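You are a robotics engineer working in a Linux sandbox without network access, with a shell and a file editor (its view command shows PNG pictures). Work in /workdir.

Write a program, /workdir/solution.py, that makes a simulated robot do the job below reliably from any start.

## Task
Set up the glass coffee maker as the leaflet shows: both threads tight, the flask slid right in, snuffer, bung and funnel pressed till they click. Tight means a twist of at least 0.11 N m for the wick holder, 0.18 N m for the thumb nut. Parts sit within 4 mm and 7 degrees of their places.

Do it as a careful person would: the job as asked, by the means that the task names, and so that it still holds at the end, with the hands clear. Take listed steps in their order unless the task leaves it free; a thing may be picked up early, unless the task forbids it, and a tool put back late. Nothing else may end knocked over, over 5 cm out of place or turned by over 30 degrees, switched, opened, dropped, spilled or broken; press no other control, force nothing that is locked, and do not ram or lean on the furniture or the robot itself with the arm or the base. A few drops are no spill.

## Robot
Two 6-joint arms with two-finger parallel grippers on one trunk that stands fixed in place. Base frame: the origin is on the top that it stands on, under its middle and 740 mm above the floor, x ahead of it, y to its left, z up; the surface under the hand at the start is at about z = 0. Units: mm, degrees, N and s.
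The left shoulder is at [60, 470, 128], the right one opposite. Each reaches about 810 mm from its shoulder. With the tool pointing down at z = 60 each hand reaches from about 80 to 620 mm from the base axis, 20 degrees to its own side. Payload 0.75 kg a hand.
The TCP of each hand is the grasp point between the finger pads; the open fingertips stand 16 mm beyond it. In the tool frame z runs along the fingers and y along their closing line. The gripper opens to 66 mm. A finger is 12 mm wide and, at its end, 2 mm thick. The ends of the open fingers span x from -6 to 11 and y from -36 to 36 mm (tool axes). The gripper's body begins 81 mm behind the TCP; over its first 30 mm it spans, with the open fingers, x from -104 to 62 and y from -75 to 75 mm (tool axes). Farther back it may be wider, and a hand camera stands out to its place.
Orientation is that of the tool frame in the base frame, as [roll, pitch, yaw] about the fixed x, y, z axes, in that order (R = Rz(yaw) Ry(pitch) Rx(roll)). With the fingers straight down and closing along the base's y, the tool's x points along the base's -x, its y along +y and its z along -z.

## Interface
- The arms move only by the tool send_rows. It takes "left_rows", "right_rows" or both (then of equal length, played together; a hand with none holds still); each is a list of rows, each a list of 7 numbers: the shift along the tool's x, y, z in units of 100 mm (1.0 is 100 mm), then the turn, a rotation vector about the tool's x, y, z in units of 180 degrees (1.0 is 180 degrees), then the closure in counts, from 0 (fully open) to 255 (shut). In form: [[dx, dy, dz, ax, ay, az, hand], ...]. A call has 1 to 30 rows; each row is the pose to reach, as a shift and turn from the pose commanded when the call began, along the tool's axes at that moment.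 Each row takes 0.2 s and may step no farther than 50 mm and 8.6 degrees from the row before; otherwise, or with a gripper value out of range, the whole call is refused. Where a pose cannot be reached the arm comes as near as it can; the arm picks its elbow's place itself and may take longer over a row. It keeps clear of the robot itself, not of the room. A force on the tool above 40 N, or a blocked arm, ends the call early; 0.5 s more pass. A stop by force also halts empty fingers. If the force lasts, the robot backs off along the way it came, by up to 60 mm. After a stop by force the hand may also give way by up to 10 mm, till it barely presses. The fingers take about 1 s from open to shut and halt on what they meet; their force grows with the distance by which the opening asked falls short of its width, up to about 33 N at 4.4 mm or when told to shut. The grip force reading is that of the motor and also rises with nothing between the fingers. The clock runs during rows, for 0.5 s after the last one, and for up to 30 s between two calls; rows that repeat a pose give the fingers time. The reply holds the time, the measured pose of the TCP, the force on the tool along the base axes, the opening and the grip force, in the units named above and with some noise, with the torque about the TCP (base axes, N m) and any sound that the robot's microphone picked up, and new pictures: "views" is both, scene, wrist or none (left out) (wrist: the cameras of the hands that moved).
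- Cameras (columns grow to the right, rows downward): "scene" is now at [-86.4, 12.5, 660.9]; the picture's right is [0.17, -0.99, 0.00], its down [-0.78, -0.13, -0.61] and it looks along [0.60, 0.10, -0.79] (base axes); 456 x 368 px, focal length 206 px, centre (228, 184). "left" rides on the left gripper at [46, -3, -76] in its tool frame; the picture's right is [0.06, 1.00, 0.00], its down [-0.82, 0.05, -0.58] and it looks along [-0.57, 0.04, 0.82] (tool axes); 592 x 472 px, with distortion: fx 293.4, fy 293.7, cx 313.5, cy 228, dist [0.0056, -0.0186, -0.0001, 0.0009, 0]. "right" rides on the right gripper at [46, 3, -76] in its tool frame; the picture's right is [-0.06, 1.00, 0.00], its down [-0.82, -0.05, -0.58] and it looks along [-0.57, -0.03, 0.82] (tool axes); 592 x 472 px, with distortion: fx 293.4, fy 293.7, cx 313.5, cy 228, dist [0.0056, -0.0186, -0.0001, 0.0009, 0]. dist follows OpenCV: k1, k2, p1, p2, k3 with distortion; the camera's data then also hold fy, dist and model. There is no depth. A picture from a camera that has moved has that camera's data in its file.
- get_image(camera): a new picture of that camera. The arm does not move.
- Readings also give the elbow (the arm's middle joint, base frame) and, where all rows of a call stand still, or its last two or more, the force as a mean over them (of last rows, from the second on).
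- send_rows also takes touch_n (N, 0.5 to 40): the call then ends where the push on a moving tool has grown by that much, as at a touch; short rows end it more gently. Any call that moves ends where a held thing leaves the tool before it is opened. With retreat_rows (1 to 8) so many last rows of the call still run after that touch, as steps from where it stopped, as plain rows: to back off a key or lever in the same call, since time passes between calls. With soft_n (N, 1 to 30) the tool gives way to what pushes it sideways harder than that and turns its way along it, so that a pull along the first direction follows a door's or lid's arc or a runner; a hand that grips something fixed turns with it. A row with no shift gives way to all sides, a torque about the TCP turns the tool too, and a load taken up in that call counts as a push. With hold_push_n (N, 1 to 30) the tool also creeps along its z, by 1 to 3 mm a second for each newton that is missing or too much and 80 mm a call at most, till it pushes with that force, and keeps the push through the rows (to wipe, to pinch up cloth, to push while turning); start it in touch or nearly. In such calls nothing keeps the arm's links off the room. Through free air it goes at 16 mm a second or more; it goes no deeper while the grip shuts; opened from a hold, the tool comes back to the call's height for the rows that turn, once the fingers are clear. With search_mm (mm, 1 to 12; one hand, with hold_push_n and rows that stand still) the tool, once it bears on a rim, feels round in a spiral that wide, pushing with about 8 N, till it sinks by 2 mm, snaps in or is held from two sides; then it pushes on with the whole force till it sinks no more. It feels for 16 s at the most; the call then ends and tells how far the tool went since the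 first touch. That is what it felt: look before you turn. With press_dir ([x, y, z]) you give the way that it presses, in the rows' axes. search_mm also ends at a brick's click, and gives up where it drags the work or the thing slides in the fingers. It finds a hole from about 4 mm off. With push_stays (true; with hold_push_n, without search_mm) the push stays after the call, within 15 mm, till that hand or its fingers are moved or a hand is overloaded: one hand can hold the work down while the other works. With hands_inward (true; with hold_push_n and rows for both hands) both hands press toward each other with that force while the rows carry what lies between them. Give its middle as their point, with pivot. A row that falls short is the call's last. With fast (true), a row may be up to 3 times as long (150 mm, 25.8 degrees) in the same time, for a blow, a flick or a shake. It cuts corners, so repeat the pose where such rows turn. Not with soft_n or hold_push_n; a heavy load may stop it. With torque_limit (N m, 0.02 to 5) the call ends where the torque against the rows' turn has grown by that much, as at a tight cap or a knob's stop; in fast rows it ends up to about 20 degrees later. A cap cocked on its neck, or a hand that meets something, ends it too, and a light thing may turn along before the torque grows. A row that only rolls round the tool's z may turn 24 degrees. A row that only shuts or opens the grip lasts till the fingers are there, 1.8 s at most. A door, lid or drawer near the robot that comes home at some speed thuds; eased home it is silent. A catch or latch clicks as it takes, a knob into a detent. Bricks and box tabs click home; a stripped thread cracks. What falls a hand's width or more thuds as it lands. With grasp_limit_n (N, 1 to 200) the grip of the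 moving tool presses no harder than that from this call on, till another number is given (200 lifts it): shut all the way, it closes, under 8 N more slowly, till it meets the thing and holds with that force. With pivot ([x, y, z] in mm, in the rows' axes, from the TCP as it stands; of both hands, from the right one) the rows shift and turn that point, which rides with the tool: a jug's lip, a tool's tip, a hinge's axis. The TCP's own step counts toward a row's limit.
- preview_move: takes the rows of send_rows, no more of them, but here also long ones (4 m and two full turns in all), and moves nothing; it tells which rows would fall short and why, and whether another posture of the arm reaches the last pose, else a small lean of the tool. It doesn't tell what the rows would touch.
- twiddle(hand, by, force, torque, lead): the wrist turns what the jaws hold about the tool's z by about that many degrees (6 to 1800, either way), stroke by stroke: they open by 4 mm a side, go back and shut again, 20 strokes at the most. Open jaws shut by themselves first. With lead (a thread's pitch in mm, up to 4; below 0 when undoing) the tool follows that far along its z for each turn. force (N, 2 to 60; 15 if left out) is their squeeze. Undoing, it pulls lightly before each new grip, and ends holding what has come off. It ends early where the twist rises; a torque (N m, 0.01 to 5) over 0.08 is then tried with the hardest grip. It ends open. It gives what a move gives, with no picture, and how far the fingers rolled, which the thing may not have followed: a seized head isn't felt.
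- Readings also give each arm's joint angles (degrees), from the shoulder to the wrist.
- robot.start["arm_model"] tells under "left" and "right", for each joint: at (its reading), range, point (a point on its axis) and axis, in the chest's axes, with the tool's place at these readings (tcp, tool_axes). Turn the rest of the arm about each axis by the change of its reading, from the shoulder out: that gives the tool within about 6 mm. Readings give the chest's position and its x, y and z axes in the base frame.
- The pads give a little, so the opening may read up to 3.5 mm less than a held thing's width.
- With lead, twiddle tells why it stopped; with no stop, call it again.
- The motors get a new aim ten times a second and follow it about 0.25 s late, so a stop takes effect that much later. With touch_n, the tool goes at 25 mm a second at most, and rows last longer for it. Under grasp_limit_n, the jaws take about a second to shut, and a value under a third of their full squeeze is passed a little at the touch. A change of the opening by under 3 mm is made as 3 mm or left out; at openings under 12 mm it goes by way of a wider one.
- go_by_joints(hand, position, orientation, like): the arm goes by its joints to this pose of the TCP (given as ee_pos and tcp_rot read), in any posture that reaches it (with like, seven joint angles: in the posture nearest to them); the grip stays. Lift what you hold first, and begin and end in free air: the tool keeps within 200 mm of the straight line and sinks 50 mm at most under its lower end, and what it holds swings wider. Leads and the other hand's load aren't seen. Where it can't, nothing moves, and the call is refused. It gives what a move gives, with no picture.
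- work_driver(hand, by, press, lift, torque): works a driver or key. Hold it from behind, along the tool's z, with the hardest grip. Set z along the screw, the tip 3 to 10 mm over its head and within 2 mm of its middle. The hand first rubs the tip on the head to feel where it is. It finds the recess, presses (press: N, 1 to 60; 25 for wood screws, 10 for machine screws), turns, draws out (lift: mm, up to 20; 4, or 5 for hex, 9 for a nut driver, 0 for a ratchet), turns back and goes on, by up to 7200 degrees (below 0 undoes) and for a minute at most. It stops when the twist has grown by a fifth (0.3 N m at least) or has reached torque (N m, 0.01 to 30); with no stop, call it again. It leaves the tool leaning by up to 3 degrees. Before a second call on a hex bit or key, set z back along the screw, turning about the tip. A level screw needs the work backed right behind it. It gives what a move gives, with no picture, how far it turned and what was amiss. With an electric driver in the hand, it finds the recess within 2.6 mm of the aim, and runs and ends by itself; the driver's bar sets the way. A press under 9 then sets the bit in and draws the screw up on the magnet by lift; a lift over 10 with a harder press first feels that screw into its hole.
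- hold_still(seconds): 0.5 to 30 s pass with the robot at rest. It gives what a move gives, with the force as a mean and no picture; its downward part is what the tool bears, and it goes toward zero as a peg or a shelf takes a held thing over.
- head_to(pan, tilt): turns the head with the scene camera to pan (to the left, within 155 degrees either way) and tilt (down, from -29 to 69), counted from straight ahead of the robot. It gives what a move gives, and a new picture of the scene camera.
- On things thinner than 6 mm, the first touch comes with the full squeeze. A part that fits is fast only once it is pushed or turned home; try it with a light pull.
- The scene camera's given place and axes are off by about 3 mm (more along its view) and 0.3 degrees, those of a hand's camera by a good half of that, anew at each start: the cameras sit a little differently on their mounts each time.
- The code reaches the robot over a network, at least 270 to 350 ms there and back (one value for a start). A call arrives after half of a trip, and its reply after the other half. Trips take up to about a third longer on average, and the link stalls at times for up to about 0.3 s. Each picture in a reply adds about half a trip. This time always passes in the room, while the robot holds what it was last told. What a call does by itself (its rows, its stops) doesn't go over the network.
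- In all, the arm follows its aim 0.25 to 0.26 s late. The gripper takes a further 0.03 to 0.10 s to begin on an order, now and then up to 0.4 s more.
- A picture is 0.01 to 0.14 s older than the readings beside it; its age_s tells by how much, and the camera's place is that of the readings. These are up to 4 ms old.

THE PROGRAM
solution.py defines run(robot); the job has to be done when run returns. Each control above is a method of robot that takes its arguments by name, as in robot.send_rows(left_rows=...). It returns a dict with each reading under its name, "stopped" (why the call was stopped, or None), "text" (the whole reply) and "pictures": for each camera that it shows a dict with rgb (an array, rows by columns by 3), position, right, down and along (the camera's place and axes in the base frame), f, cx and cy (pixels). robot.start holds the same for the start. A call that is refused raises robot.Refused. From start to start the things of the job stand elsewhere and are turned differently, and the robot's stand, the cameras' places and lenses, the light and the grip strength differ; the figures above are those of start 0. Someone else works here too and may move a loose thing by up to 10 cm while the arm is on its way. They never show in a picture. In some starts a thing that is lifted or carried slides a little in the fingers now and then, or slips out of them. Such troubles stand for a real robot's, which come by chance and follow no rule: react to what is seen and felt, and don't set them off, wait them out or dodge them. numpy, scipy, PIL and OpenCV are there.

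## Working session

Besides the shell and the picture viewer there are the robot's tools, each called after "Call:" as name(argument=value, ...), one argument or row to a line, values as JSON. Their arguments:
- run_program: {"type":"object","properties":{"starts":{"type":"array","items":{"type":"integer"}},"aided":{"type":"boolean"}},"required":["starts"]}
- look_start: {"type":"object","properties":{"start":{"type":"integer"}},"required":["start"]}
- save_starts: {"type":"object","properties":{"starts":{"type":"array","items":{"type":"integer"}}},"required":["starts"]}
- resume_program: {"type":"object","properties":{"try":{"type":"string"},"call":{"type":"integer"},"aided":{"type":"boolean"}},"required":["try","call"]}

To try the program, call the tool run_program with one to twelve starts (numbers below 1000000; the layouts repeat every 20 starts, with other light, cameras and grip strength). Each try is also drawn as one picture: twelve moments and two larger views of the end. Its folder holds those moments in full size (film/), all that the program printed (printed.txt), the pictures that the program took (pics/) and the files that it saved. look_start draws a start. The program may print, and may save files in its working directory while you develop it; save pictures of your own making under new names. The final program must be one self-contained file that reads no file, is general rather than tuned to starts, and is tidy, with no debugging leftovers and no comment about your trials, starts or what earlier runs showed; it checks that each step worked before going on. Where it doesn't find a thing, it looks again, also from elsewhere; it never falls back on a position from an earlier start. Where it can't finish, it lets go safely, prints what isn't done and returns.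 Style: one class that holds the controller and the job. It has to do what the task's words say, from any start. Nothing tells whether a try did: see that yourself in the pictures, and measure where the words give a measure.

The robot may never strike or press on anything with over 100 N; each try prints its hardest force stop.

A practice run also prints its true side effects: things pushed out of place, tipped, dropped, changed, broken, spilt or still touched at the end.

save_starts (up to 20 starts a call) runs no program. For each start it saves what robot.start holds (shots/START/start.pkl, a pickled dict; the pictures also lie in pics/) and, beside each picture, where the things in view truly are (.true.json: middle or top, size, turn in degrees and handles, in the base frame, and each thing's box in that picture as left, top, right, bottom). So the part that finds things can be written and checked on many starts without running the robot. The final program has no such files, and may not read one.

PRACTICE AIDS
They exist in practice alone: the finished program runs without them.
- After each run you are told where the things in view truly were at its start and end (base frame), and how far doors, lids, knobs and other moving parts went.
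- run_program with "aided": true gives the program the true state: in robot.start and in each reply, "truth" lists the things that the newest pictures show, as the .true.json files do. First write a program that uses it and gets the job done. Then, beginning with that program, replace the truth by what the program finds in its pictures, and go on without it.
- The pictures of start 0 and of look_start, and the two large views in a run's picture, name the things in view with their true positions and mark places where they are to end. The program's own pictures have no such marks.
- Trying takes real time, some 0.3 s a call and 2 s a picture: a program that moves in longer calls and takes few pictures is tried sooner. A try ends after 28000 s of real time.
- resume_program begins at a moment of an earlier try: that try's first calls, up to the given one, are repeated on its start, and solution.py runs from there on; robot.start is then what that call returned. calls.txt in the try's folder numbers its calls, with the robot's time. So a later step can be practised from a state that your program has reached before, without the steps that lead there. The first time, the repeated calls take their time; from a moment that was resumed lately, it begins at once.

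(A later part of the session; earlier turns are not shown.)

```bash
cd /workdir && ls && wc -l src/*.py && cat mk.sh && cat dev/m1.py
```

```text
dev
lg
mk.sh
mkp.sh
old
pics
rs
runs
shots
sl
solution.py
src
start0
t11out
tab.py
   238 src/a_geometry.py
   180 src/b_shapes.py
   198 src/c_vision.py
   108 src/d_task.py
   440 src/e_world.py
   272 src/f_motion.py
    84 src/g_survey.py
   472 src/h_skills.py
     4 src/z_run.py
  1996 total
cat src/[a-z]_*.py ${1:+dev/harness.py dev/$1.py} > solution.py; python3 -c "import solution"
rm -f log.txt looks.pkl sends.pkl

def run(robot):
    j=make(robot)
    try: j.work()
    except SystemExit: pass
    except RuntimeError as e: print(e)
    except Exception: print(traceback.format_exc(limit=-2))
    print(f'end t{j.robot.clock:.0f} wall {time.time()-T0:.0f} cpu {time.process_time():.0f}')
```

```bash
cd /workdir && cat src/a_geometry.py src/b_shapes.py
```

```text
"""Set up the glass coffee maker with two arms.

Poses are 4 x 4 matrices; lengths are in mm, angles in degrees and forces in N.
"""
from collections import namedtuple
from contextlib import suppress
from functools import cache
from types import SimpleNamespace

import cv2
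import numpy as np
from scipy.spatial.distance import cdist
from scipy.spatial.transform import Rotation

X, Y, Z = range(3)
UP = np.array([0.0, 0.0, 1.0])
PROBE, FREE = 1e-3, 1e3


# ------------------------------------------------------------------ poses

def shift(*offset):
    """Pure shift, given as three numbers or as an array of vectors."""
    offset = np.asarray(offset[0] if len(offset) == 1 else offset, float)
    pose = np.tile(np.eye(4), offset.shape[:-1] + (1, 1))
    pose[..., :3, 3] = offset
    return pose


def spin(axis, degrees):
    """Pure turn about X, Y or Z."""
    angle = np.radians(np.asarray(degrees, float))
    i, j = (axis + 1) % 3, (axis + 2) % 3
    pose = np.tile(np.eye(4), angle.shape + (1, 1))
    pose[..., i, i] = pose[..., j, j] = np.cos(angle)
    pose[..., j, i] = np.sin(angle)
    pose[..., i, j] = -np.sin(angle)
    return pose


def nudge(six):
    """The pose with this shift and rotation vector."""
    six = np.asarray(six, float)
    pose = shift(six[..., :3])
    pose[..., :3, :3] = Rotation.from_rotvec(np.radians(six[..., 3:])).as_matrix()
    return pose


def six_of(pose):
    """The shift and rotation vector of a pose."""
    turn = Rotation.from_matrix(pose[..., :3, :3]).as_rotvec()
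    return np.concatenate([pose[..., :3, 3], np.degrees(turn)], -1)


def scatter(doubts, frame=np.eye(4)):
    """The covariance of a pose, from standard deviations along and about the axes of a frame given in its own."""
    moves = six_of(frame @ nudge(PROBE * np.diag(doubts)) @ inv(frame)) / PROBE
    return moves.T @ moves


def facing(point, direction):
    """A frame at a point with its z axis along a direction."""
    return (shift(point) @ spin(Z, np.degrees(np.arctan2(direction[1], direction[0])))
            @ spin(Y, np.degrees(np.arctan2(norm(direction[:2]), direction[2]))))


def carry(pose, points):
    return points @ np.swapaxes(pose[..., :3, :3], -1, -2) + pose[..., None, :3, 3]


def line(start, end, mm, degrees):
    """Poses on the straight way from start to end, at most these steps apart."""
    way = six_of(inv(start) @ end)
    count = int(max(norm(way[:3]) / mm, norm(way[3:]) / degrees)) + 1
    return start @ nudge(np.arange(1, count + 1)[:, None] / count * way)


def moved(pose, point):
    return (pose @ [*point, 1])[..., :3]


def lean_of(pose):
    """How far a pose's z axis is from upright."""
    return np.degrees(np.arccos(np.clip(pose[..., 2, 2], -1, 1)))


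def tipped(pose):
    return 5 < lean_of(pose) < 178


def level_frame(pose):
    """The table's axes at a pose's origin, given in that pose's own."""
    return inv(pose) @ shift(pose[:3, 3])


def heading_of(pose):
    return np.degrees(np.arctan2(pose[..., 1, 0], pose[..., 0, 0]))


def wrap(degrees):
    return (np.asarray(degrees) + 180) % 360 - 180


def norm(vectors):
    return np.linalg.norm(vectors, axis=-1)


def unit(vectors):
    return vectors / np.maximum(norm(vectors), 1e-9)[..., None]


inv = np.linalg.inv


# -------------------------------------------------------------------- arm

HANDS = ("left", "right")
OTHER = {"left": "right", "right": "left"}
UPPER_ARM = np.array([59.55, 0.0, 300.0])
FOREARM, HAND_LENGTH = 300.0, 199.8
JOINT_AXES = (Z, Y, Y, Z, Y, Z)
JOINT_OFFSETS = shift([(0, 0, 0), (0, 0, 0), UPPER_ARM, (0, 0, FOREARM), (0, 0, 0), (0, 0, 0)])
JOINT_LOW = np.array([-170.0, -60, 14, -170, 12, -170])
JOINT_HIGH = np.array([170.0, 66, 170, 170, 122, 170])
JOINT_EFFORT = np.array([1.0, 1.0, 0.8, 0.5, 0.5, 0.3])
LINK_WEIGHTS = ((1, 7.8, (42, 0, 210)), (2, 7.4, (0, 0, 165)), (5, 9.3, (-6, 0, 90)))
FRICTION = np.array([0.31, 0.21, 0.25, 0.08, 0.1, 0.27])
LOAD_FRICTION = np.array([0.0, 0.07, 0.06, 0, 0, 0])
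LEAST_TURN = np.array([0.25, 0.08, 0.08, 0, 0, 0.4])
SAG = np.array([0.0, 0.15, 0.15, 1.3, 0.6, 0.0])
COMPLIANCE = np.degrees(1 / np.array([43.0, 265, 227, 20, 37.1, 22]))
CHART_SCALE = np.array([6.0, 1, 1, 1.2, 3, 3])
WIDEST = 66.0
PAD = shift(0, 0, 8)


def links(shoulder, joints):
    """The frames after each joint and, last, that of the tool."""
    frames = [shift(shoulder)]
    for k, axis in enumerate(JOINT_AXES):
        frames.append(frames[-1] @ JOINT_OFFSETS[k] @ spin(axis, joints[..., k]))
    return np.stack(frames[1:] + [frames[-1] @ shift(0, 0, HAND_LENGTH)], -3)


def twists(frames):
    """Per joint, the motion (shift at the origin, turn) that one radian of it gives."""
    axes = np.stack([frames[..., k, :3, axis] for k, axis in enumerate(JOINT_AXES)], -2)
    return np.concatenate([np.cross(frames[..., :6, :3, 3], axes), axes], -1)


def joint_torques(frames, point, force):
    """The torques (N m) that a force at a point exerts on the joints."""
    wrench = np.concatenate([np.broadcast_to(force, point.shape), np.cross(point, force)], -1)
    return (twists(frames) @ wrench[..., None])[..., 0] / 1000


def own_weight(joints):
    frames = links(np.zeros(3), joints)
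    return sum(joint_torques(frames, moved(frames[..., link, :, :], centre), -weight * UP)
               * (np.arange(6) <= link) for link, weight, centre in LINK_WEIGHTS)


def friction(joints):
    """How far the joints trail their orders."""
    return FRICTION + LOAD_FRICTION * np.abs(own_weight(joints))


def inverse(shoulder, pose):
    """The joints for a tool pose, elbow up and wrist bent forward."""
    wrist = pose[..., :3, 3] - HAND_LENGTH * pose[..., :3, 2] - shoulder
    upper, crank = norm(UPPER_ARM), np.arctan2(UPPER_ARM[0], UPPER_ARM[2])
    bend = np.arccos(np.clip((norm(wrist) ** 2 - upper ** 2 - FOREARM ** 2) / (2 * upper * FOREARM), -1, 1))
    lean = (np.arctan2(norm(wrist[..., :2]), wrist[..., 2]) - crank
            - np.arctan2(FOREARM * np.sin(bend), upper + FOREARM * np.cos(bend)))
    arm = np.degrees([np.arctan2(wrist[..., 1], wrist[..., 0]), lean, bend + crank])
    rest = np.swapaxes(spin(Z, arm[0]) @ spin(Y, arm[1] + arm[2]), -1, -2) @ pose
    hand = np.degrees([np.arctan2(rest[..., 1, 2], rest[..., 0, 2]), np.arccos(np.clip(rest[..., 2, 2], -1, 1)),
                       np.arctan2(rest[..., 2, 1], -rest[..., 2, 0])])
    return np.stack([*arm, *hand], -1)


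def joint_room(joints):
    """Degrees to the nearest end of a joint's range; of the reach that is left, 3 mm count as a degree."""
    return np.minimum(np.minimum(joints - JOINT_LOW, JOINT_HIGH - joints).min(-1), (joints[..., 2] - 11) ** 2 / 130)


def chart(shoulder, pose):
    """A tool pose as azimuth, radius and height round a shoulder, heading from that azimuth, bank and tilt."""
    x, y, z = np.moveaxis(pose[..., :3, 3] - shoulder, -1, 0)
    azimuth, heading, bank, tilt = np.degrees([
        np.arctan2(y, x), np.arctan2(-pose[..., 0, 1], pose[..., 1, 1]),
        np.arcsin(pose[..., 2, 1]), np.arctan2(-pose[..., 2, 0], -pose[..., 2, 2])])
    return np.stack([azimuth, np.hypot(x, y), z, wrap(heading - azimuth), bank, tilt], -1)


def unchart(shoulder, charted):
    azimuth, radius, z, heading, bank, tilt = np.moveaxis(charted, -1, 0)
    return (shift(shoulder) @ spin(Z, azimuth) @ shift(np.stack([radius, 0 * z, z], -1))
            @ spin(Z, heading) @ spin(X, bank) @ spin(Y, 180 - tilt))


def hand_pose(point, heading, tilt):
    """The tool with its pads at a point, closing level; tilt swings the fingers from straight down toward heading."""
    return shift(point) @ spin(Z, heading) @ spin(Y, 180 - np.asarray(tilt, float)) @ inv(PAD)


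def paired(balls):
    """Balls (x, y, z, radius) and their mirror images across y."""
    balls = np.array(balls, float)
    return np.vstack([balls, balls * [1, -1, 1, 1]])


def finger_balls(gap):
    return paired([(1.5 + edge * x, gap / 2 + y, z, radius) for edge in (-1, 1) for x, y, z, radius in (
        (5.5, 1, 14, 2), (6, 2, 8, 2.5), (7.5, 2.5, 1, 3), (9, 4, -8, 4), (11, 5, -19, 5.5), (13, 7, -32, 7.5),
        (15, 10, -48, 11), (12, 14, -68, 16))])


def finger_slices(gap):
    """The corners of convex pieces that make up the fingers."""
    cuts = [[(3 + edge * width, gap / 2 + y, z) for edge in (-1, 1) for y in (0, thickness)]
            for z, width, thickness in FINGER_CUTS]
    pieces = np.array([near + far for near, far in zip(cuts, cuts[1:])])
    return np.vstack([pieces, pieces * [1, -1, 1]])


FINGER_CUTS = ((16, 6, 2), (6, 8.5, 4.6), (-10, 12, 8.7), (-28, 17, 13.3), (-42, 23, 17), (-46, 22, 42), (-72, 22, 42))
HAND_BALLS = np.vstack([
    [(48, 0, -80, 15), (28, 0, -88, 13), (0, 0, -100, 22), (-45, 0, -125, 20), (0, 0, -130, 36), (0, 0, -165, 34),
     (0, 0, -200, 38)],
    paired([(-72, 8, -120, 19), (-92, 12, -104, 20), (-102, 12, -122, 19)]),
    paired([(x, y, -96, 15) for x in (-8, 8) for y in (20, 42, 63)])])
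ARM_BALLS = ([(1, (0, 0, z), 32) for z in range(60, 271, 30)] + [(1, (0, 0, 300), 42), (2, (0, 0, 0), 45)]
             + [(2, (0, 0, z), 30 if z < 150 else 36) for z in range(30, 271, 30)])
ARM_END, HAND_END = len(ARM_BALLS), len(ARM_BALLS) + len(HAND_BALLS)
FIXED_BALLS = np.vstack([
    paired([(60, 470, 10, 112), (60, 470, 110, 85), (-50, 470, 10, 68), (-100, 470, 10, 68), (-145, 470, 10, 68)]),
    [(0, 0, 20, 54)] + [(-0.25 * z, 0, z, 19) for z in range(60, 560, 12)]])


# ----------------------------------------------------------------- shapes

STAND, BURNER, WICK, SNUFFER = "stand", "burner", "wick holder", "snuffer"
BRACKET, NUT, FLASK, BUNG = "bracket", "thumb nut", "flask", "bung"
FUNNEL, ROD, LID, RACK, FULL_RACK = "funnel", "filter rod", "lid", "funnel holder", "holder with funnel and rod"
THINGS = (STAND, BURNER, WICK, SNUFFER, BRACKET, NUT, FLASK, BUNG, FUNNEL, ROD, LID, RACK)
POST = shift(-72, 0, 0)
FIELD_SCALE, FIELD_RIM = 3, 12


def solid(paint, outline, heights=None, frame=np.eye(4)):
    """A body turned from an (r, z) outline or, with heights, drawn up from an (x, y) outline."""
    outline = np.array(outline, float)
    drawn = outline.copy()
    if heights is None:
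        drawn[drawn[:, 0] == 0, 0] = -FIELD_RIM
    corner = drawn.min(0) - FIELD_RIM
    size = np.ceil((drawn.max(0) + FIELD_RIM - corner) * FIELD_SCALE).astype(int)
    inside = np.zeros(size[::-1], np.uint8)
    cv2.fillPoly(inside, [np.round((drawn - corner) * FIELD_SCALE).astype(np.int32)], 1)
    field = cv2.distanceTransform(1 - inside, cv2.DIST_L2, 5) - cv2.distanceTransform(inside, cv2.DIST_L2, 5)
    return SimpleNamespace(paint=paint, outline=outline, heights=heights, frame=frame, unframe=inv(frame),
                           corner=corner, field=field.T / FIELD_SCALE)


def box(paint, xs, ys, zs):
    return solid(paint, [(xs[0], ys[0]), (xs[1], ys[0]), (xs[1], ys[1]), (xs[0], ys[1])], zs)


def placed(solids, pose):
    return [SimpleNamespace(**{**vars(body), "frame": pose @ body.frame, "unframe": body.unframe @ inv(pose)})
            for body in solids]


def arc(x, y, radius, start, end, count):
    angles = np.radians(np.linspace(start, end, count))
    return list(zip(x + radius * np.cos(angles), y + radius * np.sin(angles)))


def mirrored(half):
    return half + [(x, -y) for x, y in half[::-1]]


def distance_to(solids, points):
    """Signed distance from points to a shape; a solid painted None is a hole in those before it."""
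    distance = np.full(points.shape[:-1], np.inf)
    for body in solids:
        local = points @ body.unframe[:3, :3].T + body.unframe[:3, 3]
        flat = local[..., :2] if body.heights else np.stack([norm(local[..., :2]), local[..., 2]], -1)
        cell = (flat - body.corner) * FIELD_SCALE
        nearest = np.clip(cell, 0, np.array(body.field.shape) - 1)
        index = np.rint(nearest).astype(int)
        gap = body.field[index[..., 0], index[..., 1]] + norm(cell - nearest) / FIELD_SCALE
        if body.heights:
            beyond = np.maximum(body.heights[0] - local[..., 2], local[..., 2] - body.heights[1])
            gap = np.hypot(np.maximum(gap, 0), np.maximum(beyond, 0)) + np.minimum(np.maximum(gap, beyond), 0)
        distance = np.minimum(distance, gap) if body.paint else np.maximum(distance, -gap)
    return distance


def rim_points(outline, step):
    """Points along a closed outline, with the outward normals."""
    sides = np.roll(outline, -1, 0) - outline
    ends = np.cumsum(norm(sides))
    along = np.arange(step / 2, ends[-1], step)
    side = np.searchsorted(ends, along)
    forward = unit(sides[side])
    return outline[side] + sides[side] + (along - ends[side])[:, None] * forward, forward[:, ::-1] * [1, -1]


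@cache
def skin(name, step):
    """Evenly spread points on a thing's surface, with their normals and paints."""
    points, normals, paints = [], [], []
    for body in filter(lambda body: body.paint, SHAPES[name]):
        rim, outward = rim_points(body.outline, step)
        if body.heights:
            low, high = body.heights
            levels = np.linspace(low, high, 2 * int((high - low) / step + 1) + 1)[1::2]
            rows = [(*at, z, *out, 0) for at, out in zip(rim, outward) for z in levels]
            stride = max(1, round(step * FIELD_SCALE))
            grid = np.argwhere(body.field[::stride, ::stride] < -0.5) * stride / FIELD_SCALE + body.corner
            rows += [(*at, z, 0, 0, out) for at in grid for z, out in ((low, -1), (high, 1))]
        else:
            rows = [(r * c, r * s, z, nr * c, nr * s, nz) for (r, z), (nr, nz) in zip(rim, outward) if r > 0.1
                    for c, s in arc(0, 0, 1, z * 40, z * 40 + 360, int(6.3 * r / step) + 3)[1:]]
        rows = np.array(rows).reshape(-1, 6)
        points.append(carry(body.frame, rows[:, :3]))
        normals.append(rows[:, 3:] @ body.frame[:3, :3].T)
        paints += [body.paint] * len(rows)
    return np.vstack(points), np.vstack(normals), np.array(paints)


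def spread_out(points, count):
    """Some of the points, each as far as may be from those before it."""
    chosen = [points[norm(points).argmax()]]
    while len(chosen) < count:
        chosen.append(points[cdist(points, chosen).min(1).argmax()])
    return np.array(chosen)


def contour(solids, eye, step):
    """Points on a shape's edges and silhouettes, each with the normal of the plane through its edge and the eye."""
    points, tangents = [], []
    for body in solids:
        viewpoint = moved(body.unframe, eye)
        sides = unit(np.roll(body.outline, -1, 0) - body.outline)
        sharp = (sides * np.roll(sides, 1, 0)).sum(1) < 0.88
        rim, outward = rim_points(body.outline, step)
        if body.heights:
            facing = ((viewpoint[:2] - body.outline) * sides[:, ::-1]) @ [1, -1] > 0
            rows = [(*at, z, -out[1], out[0], 0) for at, out in zip(rim, outward) for z in body.heights]
            rows += [(*at, z, 0, 0, 1) for at in body.outline[sharp | (facing != np.roll(facing, 1))]
                     for z in np.arange(body.heights[0] + step / 2, body.heights[1], step)]
        else:
            rows = [(r * c, r * s, z, -s, c, 0) for r, z in body.outline[sharp] if r > 1
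                    for c, s in arc(0, 0, 1, 0, 360, int(6.3 * r / step) + 5)[1:]]
            bearing, distance = np.arctan2(viewpoint[1], viewpoint[0]), norm(viewpoint[:2])
            for (r, z), (nr, nz) in zip(rim, outward):
                reach = r * nr - nz * (viewpoint[2] - z)
                if r > 0.5 and abs(reach) < abs(nr) * distance:
                    rows += [(r * np.cos(angle), r * np.sin(angle), z, -nz * np.cos(angle), -nz * np.sin(angle), nr)
                             for angle in bearing + np.arccos(reach / nr / distance) * np.array([-1, 1])]
        rows = np.array(rows).reshape(-1, 6)
        points.append(carry(body.frame, rows[:, :3]))
        tangents.append(rows[:, 3:] @ body.frame[:3, :3].T)
    points = np.vstack(points)
    return points, unit(np.cross(np.vstack(tangents), points - eye))


SHAPES = {
    STAND: [
        solid("steel", mirrored(arc(0, 0, 62, 2, 156.3, 40) + [(-88, 16.7), (-92, 11.7)]), (0, 11.7)),
        solid(None, [(0, 5), (27.8, 5), (27.8, 11.7), (0, 11.7)]),
        solid("steel", [(0, 11.7), (10.8, 11.7), (6.9, 22.9), (6.9, 174), (11.7, 174), (11.7, 176.5), (0, 176.5)],
              frame=POST),
        box("steel", (-76.6, -67.4), (-4.6, 4.6), (176.5, 193.9)),
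        solid("steel", [(0, 193.9), (2.4, 193.9), (2.4, 207), (0, 207)], frame=POST)],
    BURNER: [solid("copper", [(0, 0), (25.8, 0), (25.8, 22), (22.5, 24.7), (17, 26), (10.9, 26), (10.9, 36),
                              (7.85, 36), (7.85, 26), (0, 26)])],
    WICK: [
        solid("brass", [(0, 10), (11.6, 10), (11.6, 0), (15.3, 0), (15.3, 14.8), (4.6, 14.8), (4.6, 21.6), (0, 21.6)]),
        solid("white", [(0, 21.6), (3.3, 21.6), (3.3, 27), (0, 27)])],
    SNUFFER: [solid("steel", [(0, 0), (9, 0), (9, 15.3), (5, 17.4), (0, 18)])],
    NUT: [solid("brass", [(0, 12), (3, 12), (3, 0), (9, 0), (9, 13.3), (13.9, 13.3), (13.9, 22.7), (0, 23)])],
    BUNG: [solid("red", [(7, 0), (14.8, 0), (14.8, 13.9), (20.7, 13.9), (20.7, 23.8), (8.7, 23.8), (7, 21.8)])],
    FLASK: [
        solid("glass", [(0, 0)] + arc(0, 35.6, 40, -62, 62, 14) + [(18.3, 110.2), (0, 110.2)]),
        solid("dark", [(18.6, 110.2), (25.9, 110.2), (25.9, 125), (18.6, 125)])],
    LID: [solid("dark", [(0, 0), (30.7, 0), (30.7, 5.5), (37, 5.5), (37, 8.5), (5.2, 12.2), (5.2, 25.5)]
                + arc(7.5, 28.5, 3, -90, 0, 5) + arc(6.5, 29.4, 4, 0, 90, 6) + [(0, 33.4)])],
    BRACKET: [
        solid("dark", mirrored([(12.4, 8.6), (9.4, 11.6), (-9.6, 11.6), (-12.6, 8.6)]), (0, 20)),
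        box(None, (-4.8, 4.8), (-4.8, 4.8), (0, 20)),
        solid("dark", mirrored(arc(72.2, 0, 19.9, 175, 90, 10) + [(95.4, 19.9), (103.4, 23.9), (103.4, 28)]
                               + arc(72.2, 0, 28, 90, 161.5, 10) + [(12.4, 8.9)]), (0, 10))],
    FUNNEL: [
        solid("glass", [(4.3, 0), (6.8, 0), (6.8, 112), (14, 112), (14, 127), (19.5, 128), (24.5, 131), (28.8, 136),
                        (32.2, 143), (34.3, 150), (35, 159), (35, 217.5), (32.8, 217.5), (32.8, 159), (30, 144),
                        (23, 133), (4.3, 130)]),
        solid("white", [(35.1, 201.5), (35.4, 201.5), (35.4, 204.5), (35.1, 204.5)])],
    ROD: [solid("white", [(0, 0), (3, 0), (3, 43), (17, 43), (17, 45), (10.5, 53), (3, 53), (3, 100.6), (6.5, 102.6),
                          (6.5, 117), (0, 117)])],
    RACK: [
        box("wood", (-75, 75), (-40, 40), (0, 11.5)), box("wood", (-58, -4), (-23.5, 23), (119, 130)),
        box("wood", (-58, -4), (-23.5, 23), (40, 50)), box("wood", (-58, -4), (23, 33.6), (11.5, 130)),
        box("wood", (30.5, 69.5), (-22, 17), (11.5, 60))],
}
IN_RACK = {FUNNEL: shift(-30, 0, 18), ROD: shift(50, 0, 16)}
ANGULAR = (STAND, BRACKET, RACK, FULL_RACK)
SHAPES[FULL_RACK] = SHAPES[RACK] + [body for name, seat in IN_RACK.items() for body in placed(SHAPES[name], seat)]
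TRUNK = [solid("dark", [(0, 0), (45, 0), (45, 90), (0, 90)]),
         solid("dark", [(0, 0), (32, 0), (32, 700), (0, 700)], frame=spin(Y, -8))]
ARM_BASE = [solid("dark", [(0, 0), (116, 0), (110, 60), (108, 150), (60, 185), (0, 185)])]
SKINS = {name: skin(name, 4)[0] for name in SHAPES}
HULLS = {name: spread_out(points, 60) for name, points in SKINS.items()}
GIRTH = {name: norm(points[:, :2]).max() for name, points in SKINS.items()}
BULK = {name: norm(points).max() for name, points in SKINS.items()}
```

```bash
cd /workdir && cat src/c_vision.py src/d_task.py
```

```text
# --------------------------------------------------------------- pictures

# Colours as logarithms of green, red over green and green over blue, less those of the table's wood.
PAINTS = {
    "table": [(0, 0, 0), (-0.25, 0.02, 0.04)],
    "wood": [(-0.1, 0, -0.02), (-0.45, 0.08, 0.08)],
    "steel": [(0.15, -0.18, -0.36), (-0.25, -0.15, -0.3), (-0.55, -0.04, -0.12)],
    "white": [(0.2, -0.18, -0.33), (-0.1, -0.12, -0.22)],
    "dark": [(-0.65, -0.16, -0.34), (-1.0, -0.12, -0.28), (-0.9, -0.02, -0.08), (-1.4, -0.08, -0.22)],
    "glass": [(-0.22, -0.1, -0.1)],
    "brass": [(-0.45, 0.05, 0.26), (-0.7, 0.1, 0.45), (-0.8, 0.18, 0.55), (-0.15, 0.0, 0.2), (0.3, -0.18, -0.2)],
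    "copper": [(-0.3, 0.22, -0.02), (-0.7, 0.28, 0.08), (-1.0, 0.4, 0.28), (-1.1, 0.25, 0.05)],
    "red": [(-0.5, 0.42, -0.2), (-0.9, 0.55, -0.12), (-1.3, 0.6, -0.1)],
}
PAINT_SPREAD = np.array([0.22, 0.05, 0.1], np.float32)
TO_HUES = np.array([[0, 1, 0], [1, -1, 0], [0, 1, -1]], np.float32)
UNCOVERED = 1e4
FINGERTIP_LINES = [((-1.5, 33, 16), (10.2, 0, 0)), ((-1.5, 33, 16), (-4.3, 0, -25)), ((8.8, 34, 16), (5.9, 7.1, -25))]


def lens_pose(picture):
    pose = shift(picture["position"])
    pose[:3, :3] = Rotation.from_matrix(np.array([picture[axis] for axis in ("right", "down", "along")]).T).as_matrix()
    return pose


def view_of(camera, picture):
    """A picture with its colours and edge directions worked out."""
    sharp = cv2.GaussianBlur(picture["rgb"].astype(np.float32), (0, 0), 0.7)
    tone = np.log(sharp + 25)
    across, down = (cv2.Sobel(tone, cv2.CV_32F, *order) / 8 for order in ((1, 0), (0, 1)))
    grain = np.dstack([(across ** 2 - down ** 2).sum(2), 2 * (across * down).sum(2)])
    grain /= (norm(grain) + 0.03 ** 2)[..., None]
    return SimpleNamespace(
        camera=camera, sharp=sharp, hues=tone @ TO_HUES.T, paints={},
        grain=cv2.GaussianBlur(grain, (0, 0), 0.8).view(np.complex64)[..., 0],
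        focal=np.array([picture["f"], picture.get("fy", picture["f"])]), centre=(picture["cx"], picture["cy"]),
        bend=picture.get("dist", np.zeros(5)), cover=np.full(sharp.shape[:2], UNCOVERED, np.float32), wood=None)


def project(view, points):
    """The pixels of points that are given in the camera's frame."""
    depth = np.maximum(points[..., 2], 1)
    x, y = points[..., 0] / depth, points[..., 1] / depth
    k1, k2, p1, p2, _ = view.bend
    square = np.minimum(x * x + y * y, 2.2)
    swell = 1 + square * (k1 + square * k2) + 2 * (p1 * np.clip(y, -2, 2) + p2 * np.clip(x, -2, 2))
    return np.stack([x * swell + p2 * square, y * swell + p1 * square], -1) * view.focal + view.centre


def cells_of(view, points):
    """Row and column of each point, and whether it shows there, in front of the robot."""
    rows, columns = view.cover.shape
    pixels = np.clip(project(view, points) + 0.5, 0, [columns - 1, rows - 1]).astype(int)
    cells = pixels[..., 1], pixels[..., 0]
    return cells, view.cover[cells] > points[..., 2]


def cover_with(view, pieces, balls, blur):
    """Note at each pixel how near the robot comes, from convex pieces and balls in the camera's frame."""
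    balls = balls[balls[:, 2] > balls[:, 3] + 5]
    ring = np.array(arc(0, 0, 1, 0, 360, 13))
    toward = unit(balls[:, :3])
    right = unit(np.cross(toward, [0, 1, 0.01]))
    hoops = balls[:, None, :3] + balls[:, 3, None, None] * (ring @ np.stack([right, np.cross(toward, right)], 1))
    shapes = [(piece[:, 2].mean() - 4, piece) for piece in pieces if piece[:, 2].max() > 5]
    for depth, corners in sorted(shapes + list(zip(balls[:, 2] - balls[:, 3], hoops)), key=lambda shape: -shape[0]):
        pixels = np.clip(project(view, corners), -9000, 9000).round().astype(np.int32)
        cv2.fillConvexPoly(view.cover, cv2.convexHull(pixels), float(depth))
    view.cover[[0, -1]] = view.cover[:, [0, -1]] = -UNCOVERED
    view.cover = cv2.erode(view.cover, cv2.getStructuringElement(cv2.MORPH_ELLIPSE, (2 * blur + 1,) * 2))


def likeness(view, paint):
    """For each pixel, how sure it is that it shows this paint."""
    if paint not in view.paints:
        scaled = (view.hues - view.wood) / PAINT_SPREAD

        def near(colours):
            return sum(np.exp(-0.5 * cv2.transform((scaled - np.float32(colour) / PAINT_SPREAD) ** 2, np.ones((1, 3))))
                       for colour in colours)
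        own = near(PAINTS[paint])
        view.paints[paint] = own / (own + 0.03 + (paint not in ("table", "wood")) * 2 * near(PAINTS["table"]))
    return view.paints[paint]


def colour_match(view, spots, paints):
    """How well spots in the camera's frame show their paints; those out of sight count for nothing."""
    (rows, columns), shown = cells_of(view, spots)
    total = 0
    for paint in set(paints):
        own = paints == paint
        total = total + ((likeness(view, paint)[rows[..., own], columns[..., own]] - 0.3) * shown[..., own]).sum(-1)
    return total / max(len(paints), 1)


def evidence(view, model, poses):
    """How strongly the picture speaks for each of some poses of a model."""
    across = (poses[:, 0, :3] + 1j * poses[:, 1, :3]) @ model.normals.T
    cells, shown = cells_of(view, carry(poses, model.points))
    edges = (((view.grain[cells] * across.conj() / across).real - 0.2) * shown).sum(-1) / max(len(model.points), 8)
    return 50 * edges + 25 * colour_match(view, carry(poses, model.spots), model.paints)


def search(view, model, prior, spread, random):
    """The pose near a prior that the picture speaks for best, by rounds of trying many and keeping the best."""
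    values, vectors = np.linalg.eigh(spread)
    root = vectors * np.sqrt(np.maximum(values, 0))
    pixels = project(view, carry(prior @ nudge(np.vstack([np.zeros(6), root.T])), model.points))
    sways = np.median(norm(pixels[1:] - pixels[0]), 1)
    tried = np.zeros((1, 6))
    width = 1.3
    while width * norm(sways) > 0.9:
        count = int(np.clip(12 * (width * norm(sways)) ** 1.5, 100, 1500))
        tried = np.vstack([tried, tried[random.integers(len(tried), size=count)]
                           + random.normal(size=(count, 6)) * width])
        scores = evidence(view, model, prior @ nudge(tried @ root.T)) - 0.5 * norm(tried) ** 2
        tried = tried[np.argsort(-scores)[:count // 50 + 2]]
        width *= 0.4
    return prior @ nudge(root @ tried[0])


def find_edges(view, pixels, across, reach):
    """Along the line through each pixel, the offset of the likeliest edge and its contrast."""
    offsets = np.arange(-reach - 1, reach + 1.01, 0.5)
    lines = pixels[:, None] + offsets[:, None] * across[:, None]
    profile = sum(cv2.remap(view.sharp, np.float32(lines + aside * across[:, None, ::-1] * [-1, 1]), None,
                            cv2.INTER_CUBIC, borderMode=cv2.BORDER_REPLICATE) for aside in (-1, 0, 1)) / 3
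    slope = norm(profile[:, 2:] - profile[:, :-2])
    before, at, after = slope[:, :-2], slope[:, 1:-1], slope[:, 2:]
    contrast = at / (profile[:, 2:-2].mean(2) + 25) * (at > before) * (at >= after)
    best = np.arange(len(pixels)), (contrast / (contrast + 0.05) * np.exp(-(offsets[2:-2] / reach) ** 2)).argmax(1)
    refinement = np.clip((before - after)[best] / np.minimum((before - 2 * at + after)[best], -1e-6), -1, 1) / 4
    return offsets[2:-2][best[1]] + refinement, contrast[best]


def snap(view, model, pose, prior, spread):
    """Lay a model's edges onto the picture's; gives the pose, what the picture tells of it and how well it fits."""
    for reach in (4, 3, 2):
        points, normals = carry(pose, model.points), model.normals @ pose[:3, :3].T
        cells, shown = cells_of(view, points)
        across = unit(normals[:, :2])
        offsets, contrast = find_edges(view, project(view, points), across, reach)
        slope = np.c_[model.normals, np.radians(np.cross(model.points, model.normals))]
        slope *= (view.focal[0] / np.maximum(points[:, 2] * norm(normals[:, :2]), 1))[:, None]
        strayed, step = six_of(inv(prior) @ pose), np.zeros(6)
        for _ in range(4):
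            misses = offsets - slope @ step
            fitting = shown * contrast ** 2 / (contrast ** 2 + 0.035 ** 2) / (1 + (misses / (0.35 * reach)) ** 2)
            grasp = slope.T @ (slope * fitting[:, None])
            pull = slope.T @ (fitting * offsets)
            step = spread @ np.linalg.solve(np.eye(6) + grasp @ spread, pull + grasp @ strayed) - strayed
        pose = pose @ nudge(step)
    return SimpleNamespace(pose=pose, weight=grasp, pull=pull - grasp @ step, shown=shown.sum(),
                           fit=fitting.sum() / max(shown.sum(), 1))


def fingertip_model(eye):
    """The outline of the open fingers' ends, as seen from a point."""
    starts, ways = np.moveaxis(np.vstack([FINGERTIP_LINES, np.multiply(FINGERTIP_LINES, [1, -1, 1])]), 1, 0)
    points = (starts + np.linspace(0.1, 0.9, 16)[:, None, None] * ways).reshape(-1, 3)
    return SimpleNamespace(points=points, normals=unit(np.cross(np.tile(ways, (16, 1)), points - eye)),
                           spots=np.zeros((0, 3)), paints=np.array([]))


def plan_points(pitch=5.0):
    """A grid on the table's plane, all round the robot."""
    return np.mgrid[-700:701:pitch, -400:801:pitch, :1].transpose(1, 2, 3, 0)[:, :, 0, [1, 0, 2]]


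def prism(corners, apex=(0, 0, 1e9)):
    """The planes (outward normal, offset) that rise from round some points of the table, straight up or to an apex."""
    corners = cv2.convexHull(np.float32(corners)[:, :2].copy())[:, 0].astype(float)
    corners = np.c_[corners, np.zeros(len(corners))]
    normals = unit(np.cross(np.roll(corners, -1, 0) - corners, apex - corners))
    return np.c_[normals, (normals * corners).sum(1)]


def wedge(hidden, eye, height):
    """The ends and slopes of a ridged thing that hides just these points of the table from an eye."""
    corners, middle = cv2.boxPoints(cv2.minAreaRect(np.float32(hidden[:, :2]))), hidden.mean(0) + height * UP
    walls, sightlines = prism(corners), prism(corners, eye)
    far = (walls[:, :3] @ (middle - eye)).argmax()
    away, ends = walls[far, :3], walls[[far - 1, far - 3], :3]
    ridge = middle - away * beyond(sightlines[[far]], middle) / (away @ sightlines[far, :3])
    foot = hidden[(hidden - middle) @ away < 0]
    return np.vstack([np.c_[ends, (foot @ ends.T).max(0) + 6], sightlines[far],
                      prism(corners, ridge)[far - 2] + [0, 0, 0, 25]])


def beyond(planes, points):
    """How far points lie outside a convex body, from its nearest face or edge."""
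    heights = points @ planes[:, :3].T - planes[:, 3]
    height, cosines = heights.max(-1), (planes[:, :3] @ planes[:, :3].T)[heights.argmax(-1)]
    aside = ((heights - height[..., None] * cosines) / np.sqrt(np.maximum(1 - cosines ** 2, 1e-3))).max(-1)
    return np.where(height > 0, np.hypot(height, aside), height)


# --------------------------------------------------------------- the task

# What a part goes on, its pose there, how far above that it begins to enter, the height and width at which it is
# gripped, and the light push under which it goes in. Threaded parts are given where they rest on the start of their threads.
Step = namedtuple("Step", "base seat entry grip width push")
STEPS = {
    BURNER: Step(STAND, shift(0, 0, 6), 6, 17, 52, 3),
    WICK: Step(BURNER, shift(0, 0, 30.5), 5.5, 12.5, 30.6, 3),
    SNUFFER: Step(WICK, shift(0, 0, 14.8), 12.2, 13, 18, 3),
    BRACKET: Step(STAND, POST @ shift(0, 0, 176), 31, 12, 23.2, 4),
    NUT: Step(STAND, POST @ shift(0, 0, 201.7), 5.3, 16, 27.6, 3),
    FLASK: Step(BRACKET, shift(72, 0, -100), 4, 121.5, 51.8, 1.5),
    BUNG: Step(FLASK, shift(0, 0, 113.7), 12.3, 25, 42, 3),
    FUNNEL: Step(BUNG, shift(0, 0, -88.3), 112, 212, 2.5, 3),
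    ROD: Step(FUNNEL, shift(0, 0, 90), 127, 110, 13, 1),
    LID: Step(FUNNEL, shift(0, 0, 211.7), 5.5, 28, 20.4, 1),
}
CLICKING = {SNUFFER: 24, BUNG: 28, FUNNEL: 30}

# Degrees till a thread seats, mm a turn, N m a degree from there on, the twist to reach and the push while turning.
Thread = namedtuple("Thread", "run pitch stiffness twist push")
THREADS = {WICK: Thread(720, 2, 0.007, 0.16, 17), NUT: Thread(2160, 1, 0.013, 0.29, 3)}

# How far things may give way, along and about their own axes, when something is fitted onto them.
PLAY = {STAND: (2, 2, 0, 0, 0, 1.5), BURNER: (0.7, 0.7, 0, 0, 0, 0), BRACKET: (0.2, 0.2, 0, 0.3, 0.5, 0.7),
        FLASK: (1.5, 1.5, 0.2, 1, 1, 0)}
RIM, NECK = 32.5, 105

# The leans at which parts come to rest on the table; they are put down at the first.
LEANS = {BURNER: (0, 90, 137, 180), WICK: (0, 90, 134), SNUFFER: (0, 90), BRACKET: (0, 174), NUT: (0, 70, 180),
         FLASK: (0, 99), BUNG: (0, 66, 180), FUNNEL: (80,), ROD: (98,), LID: (0, 140)}
Kind = namedtuple("Kind", "tilt drawback poses")
BRACKET_NECK = shift(29, 0, -1.5)
TILTS = (-150, -135, -120, -90, -45, -30, -20, -10, 0, 10, 20, 30, 40, 45, 50, 55, 60, 90, 120, 135, 150, 180)
TABLE_TILTS = (-40, 55)
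DETOUR = 300


def resting(name, poses):
    """Poses of a thing, raised or lowered till it touches the table."""
    return shift(np.multiply.outer(-carry(poses, SKINS[name])[..., 2].min(-1), UP)) @ poses


def at_rest(name, pose, slack):
    """Whether a part lies on the table by itself, within this many mm."""
    return abs((resting(name, pose) - pose)[2, 3]) < slack and np.abs(LEANS[name] - lean_of(pose)).min() < 0.5


def off_table(poses):
    """Tool poses, raised as far as keeps the fingers off the table."""
    balls = finger_balls(0)
    lowest = (carry(poses, balls[:, :3])[..., 2] - balls[:, 3]).min(-1)
    return shift(np.multiply.outer(np.maximum(2.5 - lowest, 0), UP)) @ poses


def approach(name):
    """A part's way to its seat, as offsets from there; it is lined up at the second and let go by the last."""
    if name == FLASK:
        return np.array([(85, 0, 4), (55, 0, 4), (-1.5, 0, 4), (-1.5, 0, -1.5)])
    entry = STEPS[name].entry
    return np.outer([entry + (25 if entry < 100 else 15), entry + 4, 24 if name == ROD else -1.5], UP)


def loose_gap(name):
    return max(STEPS[name].width + 11, 24)


def wide_gap(name):
    return min(STEPS[name].width + 24, WIDEST)


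def lift_of(name):
    return shift(UP * max(40, STEPS[name].entry + 13))


def backed(pose, mm):
    """A tool pose drawn back and up."""
    return shift(np.multiply.outer(mm, UP / 2)) @ pose @ shift(np.multiply.outer(mm, -UP / 2))


def nose(name):
    """The point of a part that has to find its way in."""
    return UP * NECK * (name == FLASK)


def grasp_of(name, heading, tilt, aside=0):
    """The tool's pose in a part's frame; the pads rise with the tilt, so that the fingers reach no lower."""
    angle = np.radians(np.abs(tilt))
    ahead, rise = (tilt / 5 - 3, (tilt - 45) / 3) if name == FUNNEL else (0, 8 * np.cos(angle) + 6 * np.sin(angle) - 8)
    return spin(Z, heading) @ hand_pose((ahead, aside, STEPS[name].grip + max(rise, 0)), 0, tilt)


def grasps_of(name, pitch=15):
    """Kinds of grasp: the tilt, the drawback for fitting, and the tool's poses that differ by a turn about the part."""
    headings = np.arange(0, 360, pitch)
    if name == FUNNEL:
        return [Kind(tilt, abs(tilt - 45) / 2, grasp_of(name, headings, tilt, aside))
                for tilt in range(40, 61, 5) for aside in (-RIM, RIM)]
    kinds = [Kind(tilt, max(tilt / 4, -tilt / 2) if abs(tilt) <= 60 else np.inf, grasp_of(name, turn, tilt))
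             for tilt in TILTS for turn in ([[0], [180]] if name == BRACKET else [headings])]
    return kinds + [Kind(tilt, np.inf, BRACKET_NECK @ poses) for tilt, _, poses in kinds if name == BRACKET]


def lean_down(name, tilt):
    """The lean nearest to its first at which a part that is gripped with this tilt can be put on the table."""
    return tilt - np.clip(tilt - LEANS[name][0], *TABLE_TILTS)
```

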